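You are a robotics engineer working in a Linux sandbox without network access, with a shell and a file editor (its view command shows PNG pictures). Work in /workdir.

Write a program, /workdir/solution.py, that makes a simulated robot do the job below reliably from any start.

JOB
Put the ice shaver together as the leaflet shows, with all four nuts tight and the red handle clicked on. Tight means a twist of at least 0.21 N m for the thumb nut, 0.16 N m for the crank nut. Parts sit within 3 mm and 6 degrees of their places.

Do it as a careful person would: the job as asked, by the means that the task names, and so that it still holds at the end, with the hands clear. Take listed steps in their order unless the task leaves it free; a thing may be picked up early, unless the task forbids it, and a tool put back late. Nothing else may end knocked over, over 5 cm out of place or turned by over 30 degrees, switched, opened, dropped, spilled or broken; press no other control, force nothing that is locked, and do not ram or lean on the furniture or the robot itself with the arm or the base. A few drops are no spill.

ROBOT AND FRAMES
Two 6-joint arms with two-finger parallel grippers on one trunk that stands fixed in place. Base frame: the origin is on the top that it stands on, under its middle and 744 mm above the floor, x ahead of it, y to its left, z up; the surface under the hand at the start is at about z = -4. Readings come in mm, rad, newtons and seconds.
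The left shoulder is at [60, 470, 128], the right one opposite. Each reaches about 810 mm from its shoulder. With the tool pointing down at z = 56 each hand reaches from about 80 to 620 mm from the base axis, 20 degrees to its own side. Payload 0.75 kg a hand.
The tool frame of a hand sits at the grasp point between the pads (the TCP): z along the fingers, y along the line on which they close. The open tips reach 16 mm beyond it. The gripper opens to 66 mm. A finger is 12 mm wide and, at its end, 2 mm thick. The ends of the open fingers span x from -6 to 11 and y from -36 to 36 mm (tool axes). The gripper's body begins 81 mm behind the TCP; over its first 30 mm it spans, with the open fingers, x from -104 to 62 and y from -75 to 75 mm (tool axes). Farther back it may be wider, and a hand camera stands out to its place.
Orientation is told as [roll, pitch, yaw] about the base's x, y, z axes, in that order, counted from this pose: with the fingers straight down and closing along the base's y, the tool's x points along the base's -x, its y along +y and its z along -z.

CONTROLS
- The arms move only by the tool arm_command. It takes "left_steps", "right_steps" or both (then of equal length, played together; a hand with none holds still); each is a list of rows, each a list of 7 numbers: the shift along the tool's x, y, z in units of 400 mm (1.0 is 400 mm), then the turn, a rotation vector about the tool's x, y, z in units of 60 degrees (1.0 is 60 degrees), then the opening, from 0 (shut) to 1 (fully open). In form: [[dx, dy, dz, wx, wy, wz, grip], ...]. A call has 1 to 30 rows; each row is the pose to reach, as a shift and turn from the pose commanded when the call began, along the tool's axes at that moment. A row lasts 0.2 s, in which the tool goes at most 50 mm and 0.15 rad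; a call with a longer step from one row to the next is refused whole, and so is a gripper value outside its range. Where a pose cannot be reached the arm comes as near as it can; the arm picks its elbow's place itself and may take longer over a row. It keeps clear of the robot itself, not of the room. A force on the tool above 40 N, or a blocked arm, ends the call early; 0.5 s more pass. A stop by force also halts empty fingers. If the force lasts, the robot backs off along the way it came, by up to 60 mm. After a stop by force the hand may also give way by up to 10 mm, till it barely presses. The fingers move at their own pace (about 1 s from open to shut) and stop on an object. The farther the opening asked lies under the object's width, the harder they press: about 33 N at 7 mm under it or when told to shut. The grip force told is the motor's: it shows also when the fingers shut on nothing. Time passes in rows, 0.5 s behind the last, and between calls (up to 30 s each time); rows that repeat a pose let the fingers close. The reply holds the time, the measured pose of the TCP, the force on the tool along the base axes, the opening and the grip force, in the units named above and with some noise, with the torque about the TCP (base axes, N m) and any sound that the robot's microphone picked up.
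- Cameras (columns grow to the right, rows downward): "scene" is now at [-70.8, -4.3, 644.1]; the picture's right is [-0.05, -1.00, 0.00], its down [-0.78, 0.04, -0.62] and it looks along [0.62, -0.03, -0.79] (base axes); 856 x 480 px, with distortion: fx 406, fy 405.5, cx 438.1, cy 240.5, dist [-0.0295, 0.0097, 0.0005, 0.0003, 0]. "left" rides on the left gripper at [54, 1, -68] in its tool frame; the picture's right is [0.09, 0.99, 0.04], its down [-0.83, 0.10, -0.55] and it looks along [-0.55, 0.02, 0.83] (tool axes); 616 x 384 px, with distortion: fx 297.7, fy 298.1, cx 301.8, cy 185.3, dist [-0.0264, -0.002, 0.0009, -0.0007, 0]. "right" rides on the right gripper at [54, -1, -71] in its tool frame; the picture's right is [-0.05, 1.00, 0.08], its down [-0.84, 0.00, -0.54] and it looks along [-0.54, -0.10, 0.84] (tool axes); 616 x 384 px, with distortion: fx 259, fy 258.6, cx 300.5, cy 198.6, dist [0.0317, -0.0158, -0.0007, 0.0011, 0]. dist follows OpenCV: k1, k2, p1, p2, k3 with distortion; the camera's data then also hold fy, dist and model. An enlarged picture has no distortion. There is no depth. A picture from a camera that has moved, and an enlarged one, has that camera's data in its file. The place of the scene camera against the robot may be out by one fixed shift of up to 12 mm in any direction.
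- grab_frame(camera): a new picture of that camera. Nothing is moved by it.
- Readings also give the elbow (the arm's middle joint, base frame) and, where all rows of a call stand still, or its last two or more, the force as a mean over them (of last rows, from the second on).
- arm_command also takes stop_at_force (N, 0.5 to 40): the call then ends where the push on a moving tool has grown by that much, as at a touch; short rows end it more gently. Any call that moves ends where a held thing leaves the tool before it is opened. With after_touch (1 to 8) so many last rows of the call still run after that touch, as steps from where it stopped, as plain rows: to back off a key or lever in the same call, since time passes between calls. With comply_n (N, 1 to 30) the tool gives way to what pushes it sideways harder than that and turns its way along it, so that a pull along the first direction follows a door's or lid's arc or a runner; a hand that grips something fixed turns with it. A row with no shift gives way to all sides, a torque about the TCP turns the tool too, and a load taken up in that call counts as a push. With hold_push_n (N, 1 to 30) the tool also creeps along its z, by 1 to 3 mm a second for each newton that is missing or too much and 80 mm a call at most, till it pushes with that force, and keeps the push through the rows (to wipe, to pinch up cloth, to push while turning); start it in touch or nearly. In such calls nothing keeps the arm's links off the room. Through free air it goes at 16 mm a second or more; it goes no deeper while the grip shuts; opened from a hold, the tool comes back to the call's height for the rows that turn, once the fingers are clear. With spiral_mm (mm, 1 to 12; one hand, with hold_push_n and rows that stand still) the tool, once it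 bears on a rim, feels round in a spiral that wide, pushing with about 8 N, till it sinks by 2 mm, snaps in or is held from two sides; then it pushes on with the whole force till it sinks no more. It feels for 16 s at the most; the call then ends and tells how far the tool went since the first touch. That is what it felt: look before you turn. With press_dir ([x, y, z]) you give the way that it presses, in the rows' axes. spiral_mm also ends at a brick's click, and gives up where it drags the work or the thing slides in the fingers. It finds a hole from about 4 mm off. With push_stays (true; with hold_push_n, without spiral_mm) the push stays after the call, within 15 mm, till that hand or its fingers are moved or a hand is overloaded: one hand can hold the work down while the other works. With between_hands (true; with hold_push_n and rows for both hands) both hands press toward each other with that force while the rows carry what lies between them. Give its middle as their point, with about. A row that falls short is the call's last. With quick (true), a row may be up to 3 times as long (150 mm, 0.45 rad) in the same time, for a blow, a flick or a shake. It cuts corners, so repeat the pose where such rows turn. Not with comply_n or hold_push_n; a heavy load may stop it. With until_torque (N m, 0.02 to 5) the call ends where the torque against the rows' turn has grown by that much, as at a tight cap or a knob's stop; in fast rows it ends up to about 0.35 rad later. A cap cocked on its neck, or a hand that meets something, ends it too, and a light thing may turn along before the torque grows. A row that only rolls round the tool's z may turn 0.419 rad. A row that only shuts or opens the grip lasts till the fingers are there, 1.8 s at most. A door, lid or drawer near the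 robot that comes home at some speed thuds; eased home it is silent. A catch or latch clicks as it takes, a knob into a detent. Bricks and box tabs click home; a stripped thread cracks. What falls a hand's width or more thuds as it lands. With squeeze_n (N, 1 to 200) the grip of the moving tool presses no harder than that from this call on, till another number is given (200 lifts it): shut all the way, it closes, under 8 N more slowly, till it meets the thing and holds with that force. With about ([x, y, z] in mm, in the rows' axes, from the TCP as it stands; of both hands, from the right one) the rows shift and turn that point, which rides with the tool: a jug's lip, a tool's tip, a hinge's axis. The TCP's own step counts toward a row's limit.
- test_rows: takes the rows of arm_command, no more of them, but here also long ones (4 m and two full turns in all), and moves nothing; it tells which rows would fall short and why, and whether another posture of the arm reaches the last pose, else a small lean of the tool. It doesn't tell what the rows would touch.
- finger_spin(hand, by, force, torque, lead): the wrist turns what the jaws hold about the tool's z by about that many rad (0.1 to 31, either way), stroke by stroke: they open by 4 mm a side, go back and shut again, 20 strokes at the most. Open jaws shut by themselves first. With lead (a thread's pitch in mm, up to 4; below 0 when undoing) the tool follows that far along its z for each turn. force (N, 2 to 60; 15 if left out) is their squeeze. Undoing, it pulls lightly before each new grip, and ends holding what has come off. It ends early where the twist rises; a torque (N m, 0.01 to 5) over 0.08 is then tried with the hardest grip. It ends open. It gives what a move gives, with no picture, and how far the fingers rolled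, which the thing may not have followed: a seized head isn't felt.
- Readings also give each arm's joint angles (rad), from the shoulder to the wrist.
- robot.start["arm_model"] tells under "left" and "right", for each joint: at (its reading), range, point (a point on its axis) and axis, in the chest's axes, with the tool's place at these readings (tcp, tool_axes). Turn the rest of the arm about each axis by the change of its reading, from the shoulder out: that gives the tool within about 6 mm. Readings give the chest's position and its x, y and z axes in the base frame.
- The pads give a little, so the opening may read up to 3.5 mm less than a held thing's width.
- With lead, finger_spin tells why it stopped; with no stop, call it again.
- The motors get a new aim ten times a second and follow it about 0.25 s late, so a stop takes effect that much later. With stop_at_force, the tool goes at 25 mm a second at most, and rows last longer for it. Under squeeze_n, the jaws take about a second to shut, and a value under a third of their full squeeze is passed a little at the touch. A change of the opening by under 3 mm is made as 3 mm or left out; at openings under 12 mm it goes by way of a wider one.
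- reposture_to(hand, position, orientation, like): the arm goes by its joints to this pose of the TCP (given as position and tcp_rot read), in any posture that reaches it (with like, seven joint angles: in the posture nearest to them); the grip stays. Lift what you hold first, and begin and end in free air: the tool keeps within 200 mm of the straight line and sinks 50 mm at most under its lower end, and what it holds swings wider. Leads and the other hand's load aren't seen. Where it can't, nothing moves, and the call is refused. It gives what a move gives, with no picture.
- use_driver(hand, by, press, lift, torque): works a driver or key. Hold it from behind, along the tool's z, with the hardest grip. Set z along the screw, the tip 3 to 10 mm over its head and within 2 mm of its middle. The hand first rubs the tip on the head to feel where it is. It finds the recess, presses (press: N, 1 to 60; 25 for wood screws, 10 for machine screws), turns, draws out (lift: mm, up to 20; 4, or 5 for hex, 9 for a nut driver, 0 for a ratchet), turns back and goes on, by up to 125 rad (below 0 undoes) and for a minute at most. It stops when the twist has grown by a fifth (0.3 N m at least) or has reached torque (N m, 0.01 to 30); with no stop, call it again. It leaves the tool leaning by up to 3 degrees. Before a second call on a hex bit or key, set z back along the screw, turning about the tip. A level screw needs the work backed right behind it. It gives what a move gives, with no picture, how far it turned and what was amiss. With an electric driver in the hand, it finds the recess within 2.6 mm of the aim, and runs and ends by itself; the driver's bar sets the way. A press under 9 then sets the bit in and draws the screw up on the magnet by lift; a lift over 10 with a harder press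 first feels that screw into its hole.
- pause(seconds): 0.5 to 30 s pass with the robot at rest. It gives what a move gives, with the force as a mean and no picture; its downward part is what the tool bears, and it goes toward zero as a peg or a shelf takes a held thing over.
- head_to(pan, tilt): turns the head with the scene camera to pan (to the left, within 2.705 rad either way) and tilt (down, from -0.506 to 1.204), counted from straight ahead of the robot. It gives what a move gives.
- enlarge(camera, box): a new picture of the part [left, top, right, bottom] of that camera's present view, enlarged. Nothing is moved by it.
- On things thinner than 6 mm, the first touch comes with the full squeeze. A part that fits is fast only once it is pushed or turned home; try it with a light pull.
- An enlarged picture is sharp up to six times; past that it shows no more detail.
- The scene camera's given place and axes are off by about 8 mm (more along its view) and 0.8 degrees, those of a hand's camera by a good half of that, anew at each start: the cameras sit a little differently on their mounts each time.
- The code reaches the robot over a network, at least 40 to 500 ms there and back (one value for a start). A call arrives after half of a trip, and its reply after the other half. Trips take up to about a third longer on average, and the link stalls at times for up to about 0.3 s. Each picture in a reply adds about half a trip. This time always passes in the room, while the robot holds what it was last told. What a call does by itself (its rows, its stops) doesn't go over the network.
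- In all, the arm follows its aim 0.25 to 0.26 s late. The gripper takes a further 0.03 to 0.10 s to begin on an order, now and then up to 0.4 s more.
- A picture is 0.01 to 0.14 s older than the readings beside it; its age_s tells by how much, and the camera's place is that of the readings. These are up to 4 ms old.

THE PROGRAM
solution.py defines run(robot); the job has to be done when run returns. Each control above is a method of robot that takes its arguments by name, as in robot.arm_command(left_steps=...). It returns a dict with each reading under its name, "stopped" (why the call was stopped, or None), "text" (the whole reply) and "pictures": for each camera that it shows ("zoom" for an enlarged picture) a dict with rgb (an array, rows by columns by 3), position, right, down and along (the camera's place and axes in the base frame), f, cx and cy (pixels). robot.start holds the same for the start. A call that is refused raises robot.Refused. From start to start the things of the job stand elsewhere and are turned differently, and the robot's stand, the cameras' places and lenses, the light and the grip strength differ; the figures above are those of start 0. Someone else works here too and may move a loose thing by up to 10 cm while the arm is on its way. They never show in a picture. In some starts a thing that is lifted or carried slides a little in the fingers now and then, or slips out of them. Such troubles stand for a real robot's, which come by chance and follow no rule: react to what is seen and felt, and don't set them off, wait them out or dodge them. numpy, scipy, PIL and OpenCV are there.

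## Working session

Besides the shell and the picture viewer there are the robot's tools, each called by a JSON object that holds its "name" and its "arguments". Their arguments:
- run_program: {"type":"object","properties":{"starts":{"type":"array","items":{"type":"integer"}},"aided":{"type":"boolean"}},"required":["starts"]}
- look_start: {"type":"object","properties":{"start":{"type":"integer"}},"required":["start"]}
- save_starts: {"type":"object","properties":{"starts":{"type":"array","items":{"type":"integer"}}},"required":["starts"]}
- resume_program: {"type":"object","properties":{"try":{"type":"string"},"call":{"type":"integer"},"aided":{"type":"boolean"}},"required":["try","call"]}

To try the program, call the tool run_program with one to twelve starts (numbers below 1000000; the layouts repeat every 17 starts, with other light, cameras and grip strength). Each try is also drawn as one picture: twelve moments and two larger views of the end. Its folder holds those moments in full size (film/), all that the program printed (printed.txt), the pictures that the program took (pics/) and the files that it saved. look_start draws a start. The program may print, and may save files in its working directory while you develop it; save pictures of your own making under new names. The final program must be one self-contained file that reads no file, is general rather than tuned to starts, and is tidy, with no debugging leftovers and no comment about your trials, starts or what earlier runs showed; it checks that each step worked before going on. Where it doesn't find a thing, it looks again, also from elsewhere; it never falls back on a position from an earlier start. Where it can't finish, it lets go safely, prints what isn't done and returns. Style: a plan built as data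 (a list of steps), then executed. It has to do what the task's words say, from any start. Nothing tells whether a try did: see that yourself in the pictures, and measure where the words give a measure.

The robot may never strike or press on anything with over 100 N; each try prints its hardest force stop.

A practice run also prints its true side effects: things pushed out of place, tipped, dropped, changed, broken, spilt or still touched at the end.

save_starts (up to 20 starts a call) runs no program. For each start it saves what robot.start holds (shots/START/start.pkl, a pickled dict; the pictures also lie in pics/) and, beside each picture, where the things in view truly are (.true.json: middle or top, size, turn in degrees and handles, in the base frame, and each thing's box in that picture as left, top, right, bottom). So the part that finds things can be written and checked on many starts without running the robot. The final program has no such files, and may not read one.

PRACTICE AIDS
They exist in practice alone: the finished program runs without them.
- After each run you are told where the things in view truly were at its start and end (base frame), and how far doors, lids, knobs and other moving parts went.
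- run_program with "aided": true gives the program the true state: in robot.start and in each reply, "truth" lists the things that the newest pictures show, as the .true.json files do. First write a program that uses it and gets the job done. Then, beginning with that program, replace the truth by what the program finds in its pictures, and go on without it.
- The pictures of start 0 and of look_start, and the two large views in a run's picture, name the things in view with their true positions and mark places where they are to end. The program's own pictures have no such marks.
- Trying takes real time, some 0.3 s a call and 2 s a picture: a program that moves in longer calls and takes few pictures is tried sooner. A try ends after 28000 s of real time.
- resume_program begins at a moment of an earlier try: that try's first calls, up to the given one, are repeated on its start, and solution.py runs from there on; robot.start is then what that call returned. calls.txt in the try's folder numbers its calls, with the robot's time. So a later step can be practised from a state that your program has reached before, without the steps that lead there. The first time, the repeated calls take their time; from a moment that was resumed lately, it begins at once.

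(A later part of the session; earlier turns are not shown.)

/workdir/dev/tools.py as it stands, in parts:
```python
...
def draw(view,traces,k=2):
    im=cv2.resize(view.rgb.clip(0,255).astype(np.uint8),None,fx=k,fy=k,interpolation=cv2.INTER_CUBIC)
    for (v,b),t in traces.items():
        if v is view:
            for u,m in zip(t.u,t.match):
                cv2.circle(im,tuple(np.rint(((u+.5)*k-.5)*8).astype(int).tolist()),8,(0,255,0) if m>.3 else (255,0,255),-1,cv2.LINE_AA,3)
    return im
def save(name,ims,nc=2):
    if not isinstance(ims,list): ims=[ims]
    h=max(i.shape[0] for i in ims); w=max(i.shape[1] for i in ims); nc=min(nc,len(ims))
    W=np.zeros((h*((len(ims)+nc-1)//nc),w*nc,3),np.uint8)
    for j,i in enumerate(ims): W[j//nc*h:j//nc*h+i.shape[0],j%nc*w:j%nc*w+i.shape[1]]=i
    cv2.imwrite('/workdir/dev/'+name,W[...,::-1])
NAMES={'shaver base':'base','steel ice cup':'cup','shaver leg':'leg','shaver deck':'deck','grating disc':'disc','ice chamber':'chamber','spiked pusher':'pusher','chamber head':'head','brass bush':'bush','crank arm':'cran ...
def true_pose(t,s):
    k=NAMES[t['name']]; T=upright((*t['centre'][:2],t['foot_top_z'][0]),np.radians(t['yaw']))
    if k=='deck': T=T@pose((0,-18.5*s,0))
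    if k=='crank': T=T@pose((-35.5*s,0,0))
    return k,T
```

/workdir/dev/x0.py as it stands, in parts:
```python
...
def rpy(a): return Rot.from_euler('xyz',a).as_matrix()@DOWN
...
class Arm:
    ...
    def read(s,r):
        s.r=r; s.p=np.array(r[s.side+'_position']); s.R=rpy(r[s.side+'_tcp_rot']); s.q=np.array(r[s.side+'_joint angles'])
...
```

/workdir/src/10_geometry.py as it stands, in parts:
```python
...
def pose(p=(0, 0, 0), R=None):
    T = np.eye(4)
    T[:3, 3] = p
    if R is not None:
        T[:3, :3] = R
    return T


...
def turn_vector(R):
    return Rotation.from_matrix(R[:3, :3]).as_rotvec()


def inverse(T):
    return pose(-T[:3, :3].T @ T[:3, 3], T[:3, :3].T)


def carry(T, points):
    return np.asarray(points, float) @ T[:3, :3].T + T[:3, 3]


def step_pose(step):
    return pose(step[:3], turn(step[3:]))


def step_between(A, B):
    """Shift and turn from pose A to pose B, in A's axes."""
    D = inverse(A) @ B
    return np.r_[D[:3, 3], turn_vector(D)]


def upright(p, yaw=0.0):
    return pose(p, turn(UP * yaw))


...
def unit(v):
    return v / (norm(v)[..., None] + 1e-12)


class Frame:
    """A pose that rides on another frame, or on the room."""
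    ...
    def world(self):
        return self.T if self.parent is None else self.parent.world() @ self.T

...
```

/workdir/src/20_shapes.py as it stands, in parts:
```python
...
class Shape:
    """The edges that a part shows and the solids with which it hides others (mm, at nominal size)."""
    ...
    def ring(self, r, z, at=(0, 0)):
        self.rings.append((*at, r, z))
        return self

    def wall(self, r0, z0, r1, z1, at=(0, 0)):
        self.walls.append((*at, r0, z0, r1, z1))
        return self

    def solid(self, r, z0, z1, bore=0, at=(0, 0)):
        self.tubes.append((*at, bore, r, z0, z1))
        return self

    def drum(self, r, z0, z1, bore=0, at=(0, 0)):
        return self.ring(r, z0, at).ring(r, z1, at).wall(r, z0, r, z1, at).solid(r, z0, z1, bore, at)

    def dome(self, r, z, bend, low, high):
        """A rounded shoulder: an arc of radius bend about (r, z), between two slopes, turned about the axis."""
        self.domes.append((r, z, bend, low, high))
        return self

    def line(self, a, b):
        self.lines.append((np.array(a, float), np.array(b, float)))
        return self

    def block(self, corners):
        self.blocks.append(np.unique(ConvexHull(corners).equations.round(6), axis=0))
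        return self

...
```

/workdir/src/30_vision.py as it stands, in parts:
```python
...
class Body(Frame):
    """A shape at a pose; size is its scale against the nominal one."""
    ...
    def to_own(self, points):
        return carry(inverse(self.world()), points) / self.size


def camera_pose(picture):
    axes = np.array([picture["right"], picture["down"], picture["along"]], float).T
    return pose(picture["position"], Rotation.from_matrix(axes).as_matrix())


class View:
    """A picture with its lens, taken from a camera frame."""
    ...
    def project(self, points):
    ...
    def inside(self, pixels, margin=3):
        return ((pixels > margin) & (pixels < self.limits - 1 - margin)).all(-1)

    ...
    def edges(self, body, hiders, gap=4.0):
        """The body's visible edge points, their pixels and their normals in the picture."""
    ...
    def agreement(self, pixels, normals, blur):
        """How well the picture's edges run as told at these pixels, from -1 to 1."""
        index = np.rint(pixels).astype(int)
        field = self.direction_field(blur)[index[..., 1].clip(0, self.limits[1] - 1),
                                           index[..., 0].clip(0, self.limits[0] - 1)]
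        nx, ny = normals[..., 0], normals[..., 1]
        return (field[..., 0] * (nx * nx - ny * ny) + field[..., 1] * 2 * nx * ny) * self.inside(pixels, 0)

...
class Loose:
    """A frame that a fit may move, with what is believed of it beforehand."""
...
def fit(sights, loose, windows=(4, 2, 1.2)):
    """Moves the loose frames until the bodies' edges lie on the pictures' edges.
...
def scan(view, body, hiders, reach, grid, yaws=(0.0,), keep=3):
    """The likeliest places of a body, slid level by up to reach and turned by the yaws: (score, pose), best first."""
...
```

View /workdir/dev/a.png

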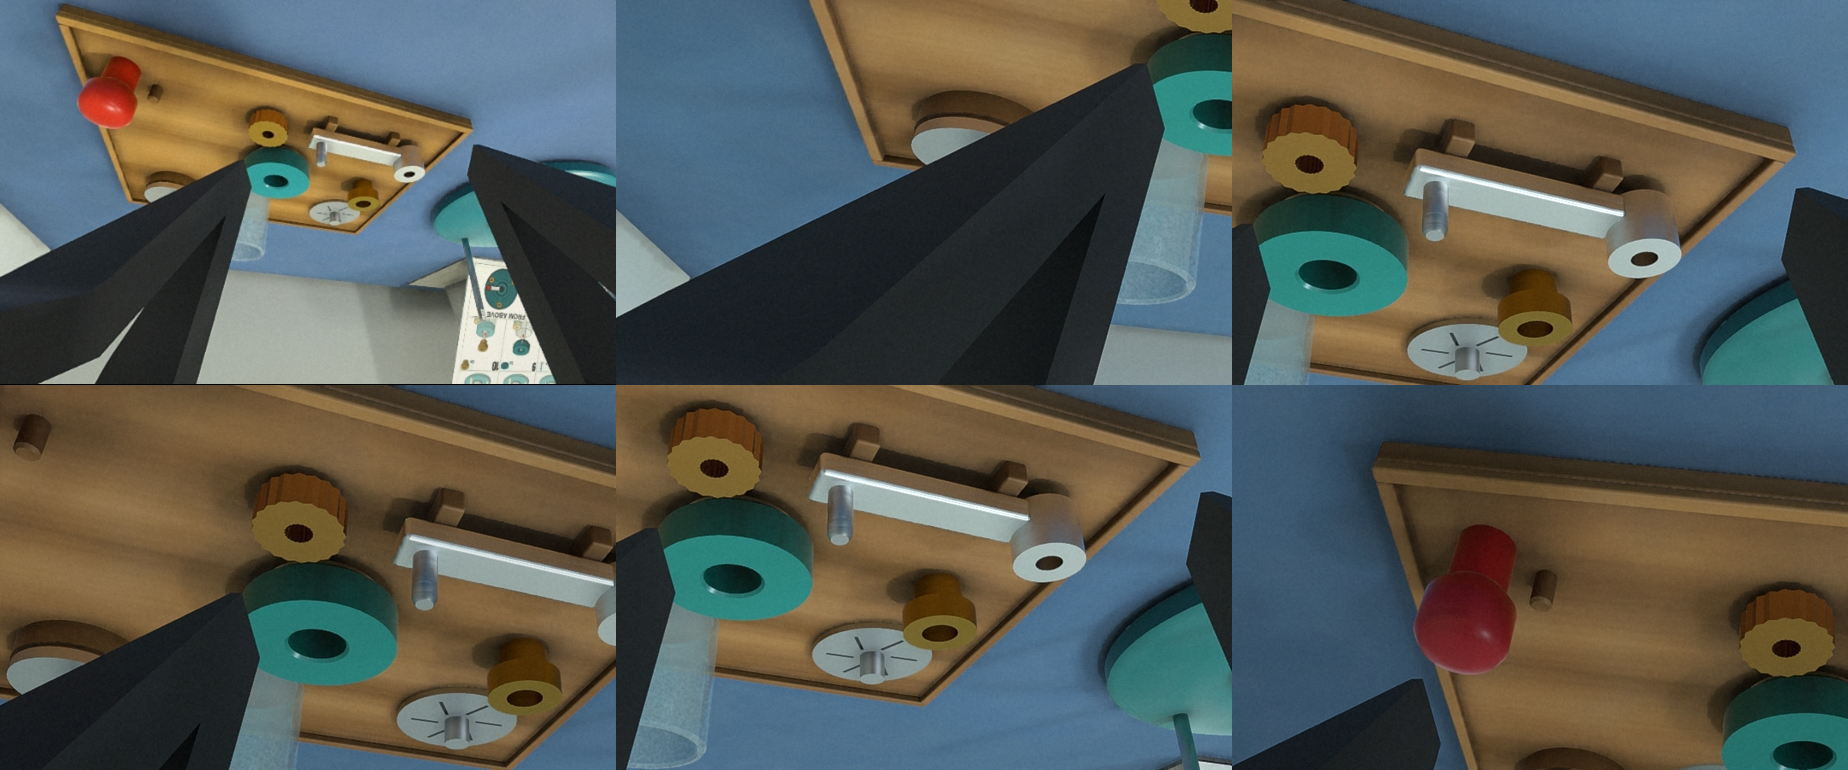

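```bash
cd /workdir && cat >> dev/tools.py <<'E'
def dims(traces,kinds,bodies):
    for k in kinds:
        sh=SHAPES[k]; nr=len(sh.rings); rows={}
        for (v,b),t in traces.items():
            if b.shape is not sh or not t.count: continue
            L=b.to_own(t.P); R=b.world()[:3,:3]
            pull=np.stack([((v.project(t.P+.05*e)-v.project(t.P))*t.n).sum(1) for e in R.T],1)/.05*b.size
            for e in np.unique(t.edge):
                m=t.edge==e
                if e<nr: key=('ring',)+tuple(sh.rings[e][2:]); c=sh.rings[e][:2]
                elif e<nr+2*len(sh.walls): w=sh.walls[(e-nr)//2]; key=('wall',)+tuple(w[2:]); c=w[:2]
                elif e<nr+2*len(sh.walls)+len(sh.lines): l=sh.lines[e-nr-2*len(sh.walls)]; key=('line',)+tuple(np.r_[l].round(1).tolist()); c=None
                else: key=('dome',)+tuple(sh.domes[e-nr-2*len(sh.walls)-len(sh.lines)]); c=(0,0)
                out=unit((L[m]-[*c,0])*[1,1,0]) if c is not None else np.tile(np.cross(UP,unit(l[1]-l[0])),(m.sum(),1))
                a=(pull[m]*out).sum(1); z=pull[m][:,2]
                if key[0]=='wall': f=(L[m][:,2]-w[3])/(w[5]-w[3]); a,z=a*(1-f),a*f
                rows.setdefault(key,[]).append(np.c_[a,z,t.found[m],t.match[m]])
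        for key,r in rows.items():
            r=np.vstack(r); w=r[:,3]
            for it in range(6):
                x=np.linalg.solve((r[:,:2].T*w)@r[:,:2]+np.eye(2)*.5,(r[:,:2].T*w)@r[:,2]); res=r[:,2]-r[:,:2]@x; w=r[:,3]/(1+(res/.7)**2)
            print(k,key,'n',len(r),'m %.2f'%r[:,3].mean(),'d',x,'res %.2f'%np.median(abs(res[r[:,3]>.2])) if (r[:,3]>.2).any() else '')
E
cat > dev/t.py <<'E'
exec(open('/workdir/dev/tools.py').read())
D=pickle.load(open('runs/003_start16/log.pkl','rb'))
tr=D['start']['truth']
bodies=[Body(SHAPES[k],T) for k,T in (true_pose(t,1) for t in tr)]+[Body(SHAPES['handle'],upright((321,-475,5)))]
pics=[e for e in D['log'] if e['kind']=='pic' and e['cam']=='scene' and e['box']]
cam=Frame(camera_pose(pics[0]['pic']))
views=[View(e['pic'],cam) for e in pics]
pairs=list(zip(views[:16],bodies))+[(views[16],bodies[0]),(views[17],bodies[16])]
sights=[(v,[b],bodies) for v,b in pairs]
L=[Loose(cam,[10,10,10,.02,.02,.02])]
X=[];U=[]
for v,b in pairs:
    c=scan(v,b,bodies,25,1.); print(round(c[0][0],2),round(c[1][0],2),c[0][1][:3,3]-b.p); X.append((v,b.p,v.project(c[0][1][:3,3])))
from scipy.optimize import least_squares
T0=cam.T.copy()
def f(x):
    cam.T=T0@step_pose(x); return np.concatenate([v.project(p)-u for v,p,u in X]+[x/[3,3,3,.01,.01,.01]])
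f(least_squares(f,np.zeros(6),loss='soft_l1',x_scale=[1,1,1,.001,.001,.001]).x)
t0=time.time()
fit(sights,L,(6,4,3))
L+=[Loose(b,[.3,.3,.01,1e-4,1e-4,.01]) for b in bodies]
tr=fit(sights,L,(4,3,3))
print(time.time()-t0,step_between(T0,cam.T)*[1,1,1,57,57,57])
ims=[draw(pairs[i][0],tr,1)[:,128:728] for i in (0,1,4,5,6,7,8,11,17)]
save('a.png',ims,3)
dims(tr,SHAPES,bodies)
E
python3 dev/t.py
```

```text
0.53 0.08 [23.  4.  0.]
0.71 0.31 [17.  3.  0.]
0.59 0.38 [15.  1.  0.]
0.7 0.37 [15.  1.  0.]
0.7 0.3 [16.  1.  0.]
0.45 0.11 [16.  4.  0.]
0.67 0.18 [21.  7.  0.]
0.56 0.18 [20.  9.  0.]
0.58 0.37 [25.  6.  0.]
0.72 0.24 [21.  7.  0.]
0.69 0.41 [20.  7.  0.]
0.4 0.3 [19. 10.  0.]
0.62 0.31 [18.  0.  0.]
0.56 0.29 [18.  1.  0.]
0.59 0.22 [22.  7.  0.]
0.63 0.32 [18.  1.  0.]
0.53 0.3 [23.  5.  0.]
0.62 0.16 [22.  8.  0.]
0.41339921951293945 [  4.79   7.77 -18.06  -0.52   0.23   0.32]
base ('ring', 34, 12) n 138 m 0.59 d [-0.43 -0.29] res 0.52
base ('ring', 34, 16) n 266 m 0.75 d [ 0.23 -0.11] res 0.66
base ('ring', 31.5, 16) n 246 m 0.81 d [-0.29 -0.42] res 0.56
base ('ring', 29.5, 12) n 122 m 0.61 d [0.12 0.38] res 0.52
base ('ring', 4, 12) n 54 m 0.31 d [-0.04  0.44] res 0.54
base ('ring', 4, 106) n 42 m 0.62 d [-0.11 -1.28] res 0.60
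base ('ring', 3, 117) n 58 m 0.91 d [-0.02 -0.16] res 0.23
base ('wall', 34, 12, 34, 16) n 8 m 0.61 d [ 0.06 -0.02] res 0.29
base ('wall', 4, 12, 4, 115) n 682 m 0.86 d [-0.09 -0.14] res 0.34
base ('dome', 92, 9, 3, -0.1, 1.5) n 257 m 0.70 d [0.25 1.59] res 0.23
cup ('ring', 30.25, 52) n 161 m 0.95 d [-0.14  0.06] res 0.08
cup ('ring', 29.25, 52) n 156 m 0.95 d [0.25 0.22] res 0.20
cup ('ring', 28, 0.5) n 47 m 0.52 d [-0.67 -0.5 ] res 0.85
cup ('wall', 28, 1, 30.25, 52) n 58 m 0.87 d [ 0.33 -0.12] res 0.38
leg ('ring', 10, 0) n 55 m 0.73 d [0.07 0.05] res 0.10
leg ('ring', 10, 80) n 144 m 0.96 d [0.   0.04] res 0.09
leg ('ring', 4.7, 78.5) n 35 m 0.96 d [-0.21  0.  ] res 0.13
leg ('wall', 10, 0, 10, 80) n 313 m 0.94 d [ 0.02 -0.05] res 0.17
deck ('ring', 44, 0) n 88 m 0.39 d [ 0.11 -1.88] res 1.32
deck ('ring', 44, 8) n 117 m 0.22 d [ 1.46 -0.38] res 0.56
deck ('ring', 24, 8) n 62 m 0.58 d [-1.04  0.02] res 0.17
deck ('ring', 24, 0) n 52 m 0.63 d [-0.43 -0.69] res 0.17
deck ('ring', 34, 8) n 85 m 0.83 d [-0.14  0.02] res 0.12
deck ('ring', 34, 26) n 163 m 0.93 d [-0.07  0.16] res 0.11
deck ('ring', 31.5, 26) n 151 m 0.75 d [0.   0.38] res 0.21
deck ('ring', 29.5, 8) n 61 m 0.72 d [ 0.17 -0.1 ] res 0.12
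deck ('ring', 14, 0) n 75 m 0.89 d [-0.3  -0.21] res 0.30
deck ('ring', 14, 8) n 144 m 0.94 d [-0.04  0.1 ] res 0.22
deck ('ring', 4.7, 8) n 66 m 0.97 d [0.03 0.09] res 0.22
deck ('wall', 44, 0, 44, 8) n 12 m 0.17 d [1.47 0.48] res 0.17
deck ('wall', 34, 8, 34, 26) n 26 m 0.62 d [-0.4  -0.07] res 0.38
deck ('wall', 14, 0, 14, 8) n 24 m 0.66 d [-0.46 -0.03] res 0.23
deck ('line', 11.0, 43.0, 8.0, 11.0, 65.0, 8.0) n 16 m 0.84 d [ 0.26 -0.07] res 0.11
deck ('line', -11.0, 43.0, 0.0, -11.0, 65.0, 0.0) n 15 m 0.49 d [-0.31  0.07] res 0.50
deck ('line', -11.0, 43.0, 8.0, -11.0, 65.0, 8.0) n 16 m 0.86 d [-0.19  0.04] res 0.09
deck ('line', -42.7, -12.0, 0.0, -61.8, -23.0, 0.0) n 16 m 0.69 d [0.12 0.1 ] res 0.39
deck ('line', -42.7, -12.0, 8.0, -61.8, -23.0, 8.0) n 16 m 0.83 d [-0.3  -0.26] res 0.06
deck ('line', 31.7, -31.0, 8.0, 50.8, -42.0, 8.0) n 13 m 0.78 d [ 0.48 -0.31] res 0.11
deck ('line', 42.7, -12.0, 0.0, 61.8, -23.0, 0.0) n 14 m 0.64 d [-0.23  0.14] res 0.24
deck ('line', 42.7, -12.0, 8.0, 61.8, -23.0, 8.0) n 16 m 0.82 d [-0.01  0.01] res 0.05
thumb nut ('ring', 13.5, 0) n 116 m 0.74 d [0.25 0.52] res 0.42
thumb nut ('ring', 13.5, 15) n 210 m 0.59 d [0.49 0.02] res 0.50
thumb nut ('ring', 4, 15) n 61 m 0.94 d [0.24 0.08] res 0.18
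thumb nut ('wall', 13.5, 0, 13.5, 15) n 70 m 0.62 d [0.36 0.42] res 0.56
disc ('ring', 29, 0) n 70 m 0.77 d [-0.08 -0.06] res 0.27
disc ('ring', 29, 3) n 132 m 0.99 d [0.05 0.01] res 0.07
disc ('ring', 6, 3) n 16 m 0.70 d [-0.03  0.09] res 0.12
disc ('ring', 6, 16) n 27 m 0.58 d [-0.15 -0.84] res 0.17
disc ('wall', 29, 0, 29, 3) n 4 m 0.95 d [-0.07  0.12] res 0.21
disc ('wall', 6, 3, 6, 16) n 18 m 0.77 d [-0.07 -0.07] res 0.28
chamber ('ring', 29, 0) n 129 m 0.54 d [-0.46  0.23] res 0.84
chamber ('ring', 29, 62) n 129 m 0.85 d [-0.03 -0.31] res 0.37
chamber ('ring', 25.5, 62) n 113 m 0.75 d [-0.27 -0.26] res 0.54
chamber ('wall', 29, 0, 29, 62) n 88 m 0.93 d [-0.1  -0.15] res 0.24
pusher ('ring', 24, 5) n 57 m 0.77 d [0.2  0.18] res 0.22
pusher ('ring', 24, 10) n 95 m 0.89 d [0.32 0.77] res 0.10
pusher ('ring', 7, 10) n 17 m 0.67 d [-0.03  0.62] res 0.12
pusher ('ring', 7, 85) n 24 m 0.17 d [ 0.03 -0.17] res 0.96
pusher ('ring', 4.5, 85) n 12 m 0.33 d [-0.18  0.07] res 0.58
pusher ('ring', 4.5, 101) n 15 m 0.35 d [-0.88 -0.24] res 0.35
pusher ('ring', 3, 101) n 8 m 0.57 d [-0.1  -0.07] res 0.48
pusher ('ring', 3, 113) n 13 m 0.07 d [-0.15  0.13] res 1.29
pusher ('wall', 24, 5, 24, 10) n 6 m 0.76 d [0.23 0.34] res 0.23
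pusher ('wall', 7, 10, 7, 85) n 104 m 0.83 d [ 0.01 -0.01] res 0.15
pusher ('wall', 4.5, 85, 4.5, 101) n 22 m 0.78 d [-0.18 -0.16] res 0.18
pusher ('wall', 3, 101, 3, 113) n 16 m 0.71 d [-0.13 -0.07] res 0.26
head ('ring', 29, 6) n 72 m 0.85 d [-0.1   0.38] res 0.14
head ('ring', 29, 22) n 137 m 0.95 d [-0.03 -0.45] res 0.10
head ('ring', 25, 0) n 33 m 0.59 d [0.33 1.43] res 0.39
head ('ring', 11.5, 22) n 54 m 0.84 d [ 0.01 -0.25] res 0.14
head ('ring', 10, 20.5) n 27 m 0.89 d [ 0.53 -0.2 ] res 0.04
head ('wall', 29, 6, 29, 22) n 24 m 0.79 d [-0.29 -0.03] res 0.38
bush ('ring', 15, 13) n 39 m 0.83 d [-0.1  -0.21] res 0.09
bush ('ring', 15, 23) n 71 m 0.89 d [-0.05 -0.07] res 0.05
bush ('ring', 9.7, 0) n 23 m 0.70 d [-0.39 -0.61] res 0.38
bush ('ring', 7.5, 23) n 35 m 0.95 d [-0.24 -0.03] res 0.04
bush ('wall', 15, 13, 15, 23) n 14 m 0.83 d [-0.14  0.03] res 0.11
crank ('ring', 12, 0) n 33 m 0.74 d [-0.18 -1.04] res 0.23
crank ('ring', 12, 18) n 60 m 0.71 d [0.06 1.29] res 0.40
crank ('ring', 4.7, 18) n 23 m 0.68 d [-0.23  1.27] res 0.35
crank ('ring', 3.5, 12) n 11 m 0.31 d [-0.18  0.11] res 1.27
crank ('ring', 3.5, 28) n 17 m 0.08 d [0.24 0.05] res 0.01
crank ('wall', 12, 0, 12, 18) n 23 m 0.55 d [ 0.2  -0.18] res 0.20
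crank ('wall', 3.5, 12, 3.5, 28) n 24 m 0.23 d [0.17 0.61] res 0.86
crank ('line', 11.0, -7.0, 5.0, 83.0, -7.0, 5.0) n 57 m 0.55 d [-0.32 -0.21] res 1.73
crank ('line', 11.0, -7.0, 12.0, 83.0, -7.0, 12.0) n 57 m 0.74 d [-0.16 -0.11] res 0.77
crank ('line', 11.0, 7.0, 12.0, 83.0, 7.0, 12.0) n 50 m 0.78 d [0.02 0.02] res 1.41
crank ('line', 83.0, -7.0, 12.0, 83.0, 7.0, 12.0) n 9 m 0.07 d [ 0.11 -0.06] 
crank nut ('ring', 13.5, 0) n 40 m 0.78 d [0.09 0.16] res 0.53
crank nut ('ring', 13.5, 15) n 72 m 0.61 d [ 0.5  -0.01] res 0.54
crank nut ('ring', 3, 15) n 16 m 0.94 d [0.26 0.06] res 0.12
crank nut ('wall', 13.5, 0, 13.5, 15) n 24 m 0.65 d [0.15 0.73] res 0.79
handle ('ring', 9, 0) n 25 m 0.86 d [-0.23  0.18] res 0.16
handle ('wall', 9, 0, 9, 22) n 24 m 0.71 d [-0.22 -0.16] res 0.27
handle ('dome', 0, 32, 14, -0.8, 1.5) n 67 m 0.69 d [-0.2  -0.22] res 0.43
```

View /workdir/dev/a.png

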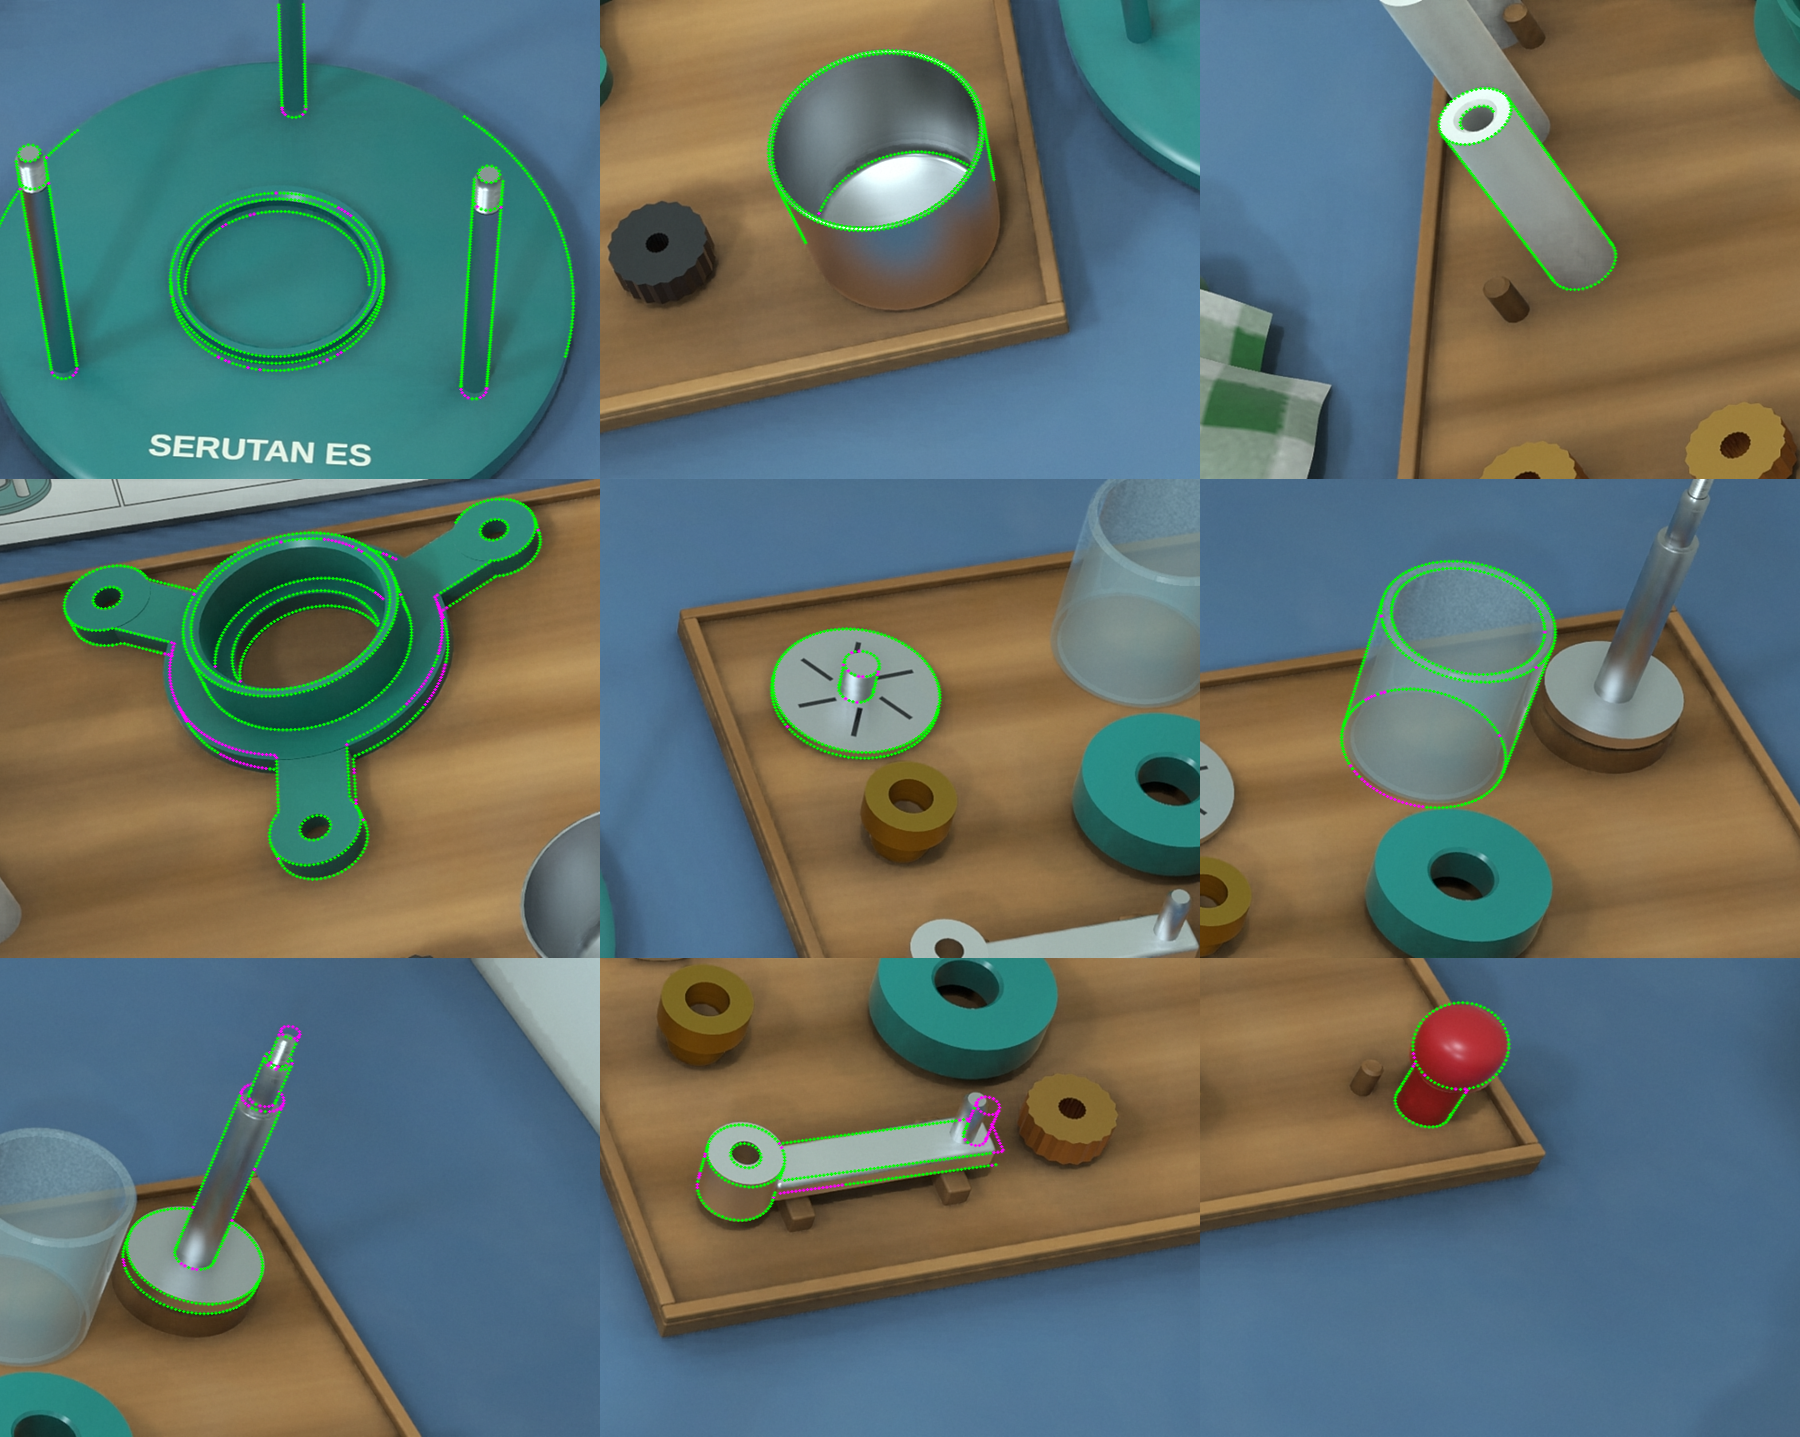

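```bash
cd /workdir && cat >> src/30_vision.py <<'E'
def sweep(view, bodies, hiders, reach, rolls, keep=3):
    """The likeliest turns of the camera about its own centre, by up to reach (rad), as room transforms."""
    found = [view.edges(body, hiders, 5.0) for body in bodies]
    P, normals = (np.vstack([item[k] for item in found]) for k in (0, 2))
    if len(P) < 10:
        return [np.eye(4)]
    some = slice(None, None, len(P) // 250 + 1)
    T = view.camera.world()
    angles = np.arange(-reach, reach + 1e-6, 3 / view.f[0])
    vectors = np.stack(np.meshgrid(angles, angles, rolls, indexing="ij"), -1)
    turns = Rotation.from_rotvec(vectors.reshape(-1, 3) @ T[:3, :3].T).as_matrix()
    moved = (P[some] - T[:3, 3]) @ turns + T[:3, 3]
    scores = view.agreement(view.project(moved), normals[some], 2.5).mean(-1).reshape(vectors.shape[:3])
    peaks = np.flatnonzero(scores == maximum_filter(scores, 3))
    peaks = sorted(peaks, key=lambda k: -scores.flat[k])[:keep]
    return [pose(T[:3, 3] - turns[k] @ T[:3, 3], turns[k]) for k in peaks]


def quality(traces, body=None):
    """The share of edge points, of one body or of all, that the pictures bear out."""
    match = [trace.match for (_, other), trace in traces.items() if body in (None, other)]
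    match = np.concatenate(match + [np.zeros(3)])
    return match.mean()


E
cat > src/25_parts.py <<'E'
ROD_CIRCLE = 74.0
ROD_ANGLES = np.radians([90, 210, 330])
RODS = [(ROD_CIRCLE * np.cos(a), ROD_CIRCLE * np.sin(a)) for a in ROD_ANGLES]
PIN = (74.0, 0.0)


def base_shape():
    shape = Shape().solid(94, 0, 12).solid(91, 0, 14).dome(92, 11, 3, -0.1, 1.5)
    shape.drum(34, 14, 18, 29.5).ring(31, 18).ring(29.5, 14)
    for at in RODS:
        shape.wall(3.9, 14, 3.9, 115, at).ring(3.9, 14, at).ring(3.9, 105, at).ring(3, 117, at).solid(3.9, 12, 116, 0, at)
    return shape


def deck_shape():
    shape = Shape().drum(46, 0, 8, 23).ring(23, 8).ring(23, 0).drum(34, 8, 26, 29.7).ring(31.5, 26).ring(29.7, 8)
    for a, at in zip(ROD_ANGLES, RODS):
        T = upright((0, 0, 0), a)
        shape.drum(14, 0, 8, 4.7, at).ring(4.7, 8, at).block(carry(T, box((40, 66), (-11, 11), (0, 8.6))))
        for y in (-11, 11):
            for z in (0, 8):
                shape.line(*carry(T, [(45, y, z), (65, y, z)]))
    return shape


def crank_shape():
    shape = Shape().drum(12, 0, 20, 4.5).ring(4.5, 20).drum(3.5, 12, 28, 0, PIN)
    shape.block(box((10, 82), (-7, 7), (4, 12)))
    for z in (4, 12):
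        shape.line((11, -7, z), (82, -7, z)).line((11, 7, z), (82, 7, z)).line((82, -7, z), (82, 7, z))
    return shape


def cup_shape():
    shape = Shape().ring(30.2, 52).ring(29.4, 52).wall(28.2, 2, 30.2, 52).dome(26.2, 2, 2, -1.5, 0)
    return shape.solid(27, 0, 1.5).solid(28.2, 1, 20, 27.5).solid(28.9, 19, 37, 28.2).solid(29.6, 36, 52, 28.95)


def nut_shape(bore):
    return Shape().drum(13.8, 0, 15, bore).ring(bore, 15)


SHAPES = {
    "base": base_shape(),
    "cup": cup_shape(),
    "leg": Shape().drum(10, 0, 80, 4.5).ring(4.5, 78.5),
    "deck": deck_shape(),
    "thumb nut": nut_shape(4.25),
    "disc": Shape().drum(29, 0, 3).drum(6, 3, 15.5),
    "chamber": Shape().ring(28.5, 1).ring(29, 62).ring(25.3, 62).wall(29, 2, 29, 62),
    "pusher": Shape().drum(24.2, 5, 10.7).drum(7, 10.7, 82).drum(4.3, 82, 100).drum(2.9, 100, 111),
    "head": Shape().drum(29, 6.7, 22, 10).drum(24.5, 1, 6.7, 10).ring(11.5, 22).ring(10.3, 20.5),
    "bush": Shape().drum(15, 13, 23, 7.3).drum(9.7, 0, 13, 7.3).ring(7.3, 23),
    "crank": crank_shape(),
    "crank nut": nut_shape(3.25),
    "handle": Shape().ring(8.8, 0).wall(8.8, 0, 8.8, 22).solid(8.8, 0, 40).solid(12, 26, 38).dome(0, 32, 14, -0.8, 1.5),
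}


E
cat > dev/cal.py <<'E'
exec(open('/workdir/dev/tools.py').read())
from scipy.optimize import least_squares
sys.path.insert(0,'dev'); import x0
st=int(sys.argv[1])
D=pickle.load(open(f'runs/006_start{st}/log.pkl','rb'))
tr=D['start']['truth']; s={16:.999,3:1.074,5:.948}[st]
hp={16:(321,-475,5),3:(289,-453,5.5),5:(254,-452,4.3)}[st]
bodies=[Body(SHAPES[k],T,s) for k,T in (true_pose(t,s) for t in tr)]+[Body(SHAPES['handle'],upright(hp),s)]
z=np.mean([t['centre'][2]-{'leg':40,'cup':26,'deck':13,'chamber':31,'thumb nut':7.5,'bush':11.5}[NAMES[t['name']]]*s for t in tr if NAMES[t['name']] in ('leg','cup','deck','chamber','thumb nut','bush')]); print('tray z',z)
for b,t in zip(bodies,tr+[{'name':''}]):
    if t['name'] not in ('shaver base','crank arm','spiked pusher'): b.T[2,3]=z
bodies[0].T[2,3]=z-8*s
log=D['log']+(pickle.load(open('runs/003_start16/log.pkl','rb'))['log'][:24] if st==16 else [])
pics=[e for e in log if e['kind']=='pic' and e['cam']=='scene' and e['box']]
cam=Frame(camera_pose(pics[0]['pic'])); T0=cam.T.copy()
views=[View(e['pic'],cam) for e in pics]
sights=[(v,bodies,bodies) for v in views]
X=[]
for v in views[:3]:
    for b in bodies:
        if v.inside(v.project(b.p),30):
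            c=scan(v,b,bodies,30,1.5); X.append((v,b.p,v.project(c[0][1][:3,3])))
def f(x):
    cam.T=T0@step_pose(x); return np.concatenate([v.project(p)-u for v,p,u in X]+[x/[3,3,3,.01,.01,.01]])
f(least_squares(f,np.zeros(6),loss='soft_l1',x_scale=[1,1,1,.001,.001,.001]).x)
L=[Loose(cam,[10,10,10,.02,.02,.02])]
fit(sights,L,(6,4,3))
L+=[Loose(b,[.3,.3,.01 if b.T[2,3]<=z else .3,1e-4,1e-4,.01]) for b in bodies]
tr=fit(sights,L,(4,3,2)); print(step_between(T0,cam.T)*[1,1,1,57,57,57])
out=[];ims=[]
for e in D['log']:
    if e['kind']!='pic' or e['cam']=='scene': continue
    sd=e['cam']; r=e['r']; Tr=pose(r[sd+'_position'],x0.rpy(r[sd+'_tcp_rot']))
    if e['box']:
        sights.append((View(e['pic'],mount),bodies,hid)); continue
    hand=Frame(Tr.copy()); mount=Frame(inverse(Tr)@camera_pose(e['pic']),hand); v=View(e['pic'],mount)
    fg=Shape()
    for sg in (-1,1): fg.block(np.vstack([box((-7,7),(sg*28,sg*40),(20,)),box((-22,22),(sg*28,sg*70),(-50,))]))
    hid=bodies+[Body(fg,np.eye(4),1,hand)]
    best=[]
    for M in sweep(v,bodies,hid,.22,np.arange(-3,4)*.025):
        hand.T=M@Tr; l=Loose(hand,[15,15,15,.1,.1,.1],Tr); t=fit([(v,bodies,hid)],[l],(7,5,3,2,1.2)); best.append((quality(t),hand.T.copy(),l,t))
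    q,hand.T,l,t=max(best,key=lambda b:b[0])
    if not e['tag'].startswith('j'):
        if len(sys.argv)>2: print(sd,Tr[:3,3],'q %.2f'%q,hand.p-Tr[:3,3],turn_vector(hand.T@inverse(Tr))*57.3,np.sqrt(np.diag(l.covariance))*[1,1,1,57,57,57])
        ims.append(draw(v,t,1))
        if q>.5: sights.append((v,bodies,hid)); L.append(l)
    out.append((sd,e['tag'],q,r,Tr,hand,mount.T,l))
tr=fit(sights,L,(2,2,2))
pickle.dump((D['start']['arm_model'],[(a,b,c,d,e,f.T,g,h.covariance) for a,b,c,d,e,f,g,h in out]),open(f'dev/cal{st}.pkl','wb'))
save('b.png',ims[:12],3)
if len(sys.argv)==2:
    dims(tr,['base','cup','pusher','head','crank','handle','chamber','disc','bush'],bodies)
    pickle.dump([(b.T) for b in bodies],open('dev/bodies.pkl','wb'))
    hv=[s[0] for s in sights if s[0].dist.any()==False and s[0].camera is not cam]
    save('a.png',[draw(views[3],tr,2)[200:800,300:1100],draw(views[11],tr,2)[100:700,500:1300],draw(views[14],tr,2)[200:800,500:1300],draw(hv[1],tr,2)[100:700,200:1000],draw(hv[4],tr,2)[150:750,200:1000],draw(views[10],tr,2)[100:700,500:1300]],2)
E
python3 dev/cal.py 16
```

```text
tray z 4.8224
[  3.91   8.34 -18.29  -0.49   0.29   0.3 ]Traceback (most recent call last):
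  File "/workdir/dev/cal.py", line 33, in <module>
    sd=e['cam']; r=e['r']; Tr=pose(r[sd+'_position'],x0.rpy(r[sd+'_tcp_rot']))
                                   ~^^^^^^^^^^^^^^^^
KeyError: 'right_position'
```

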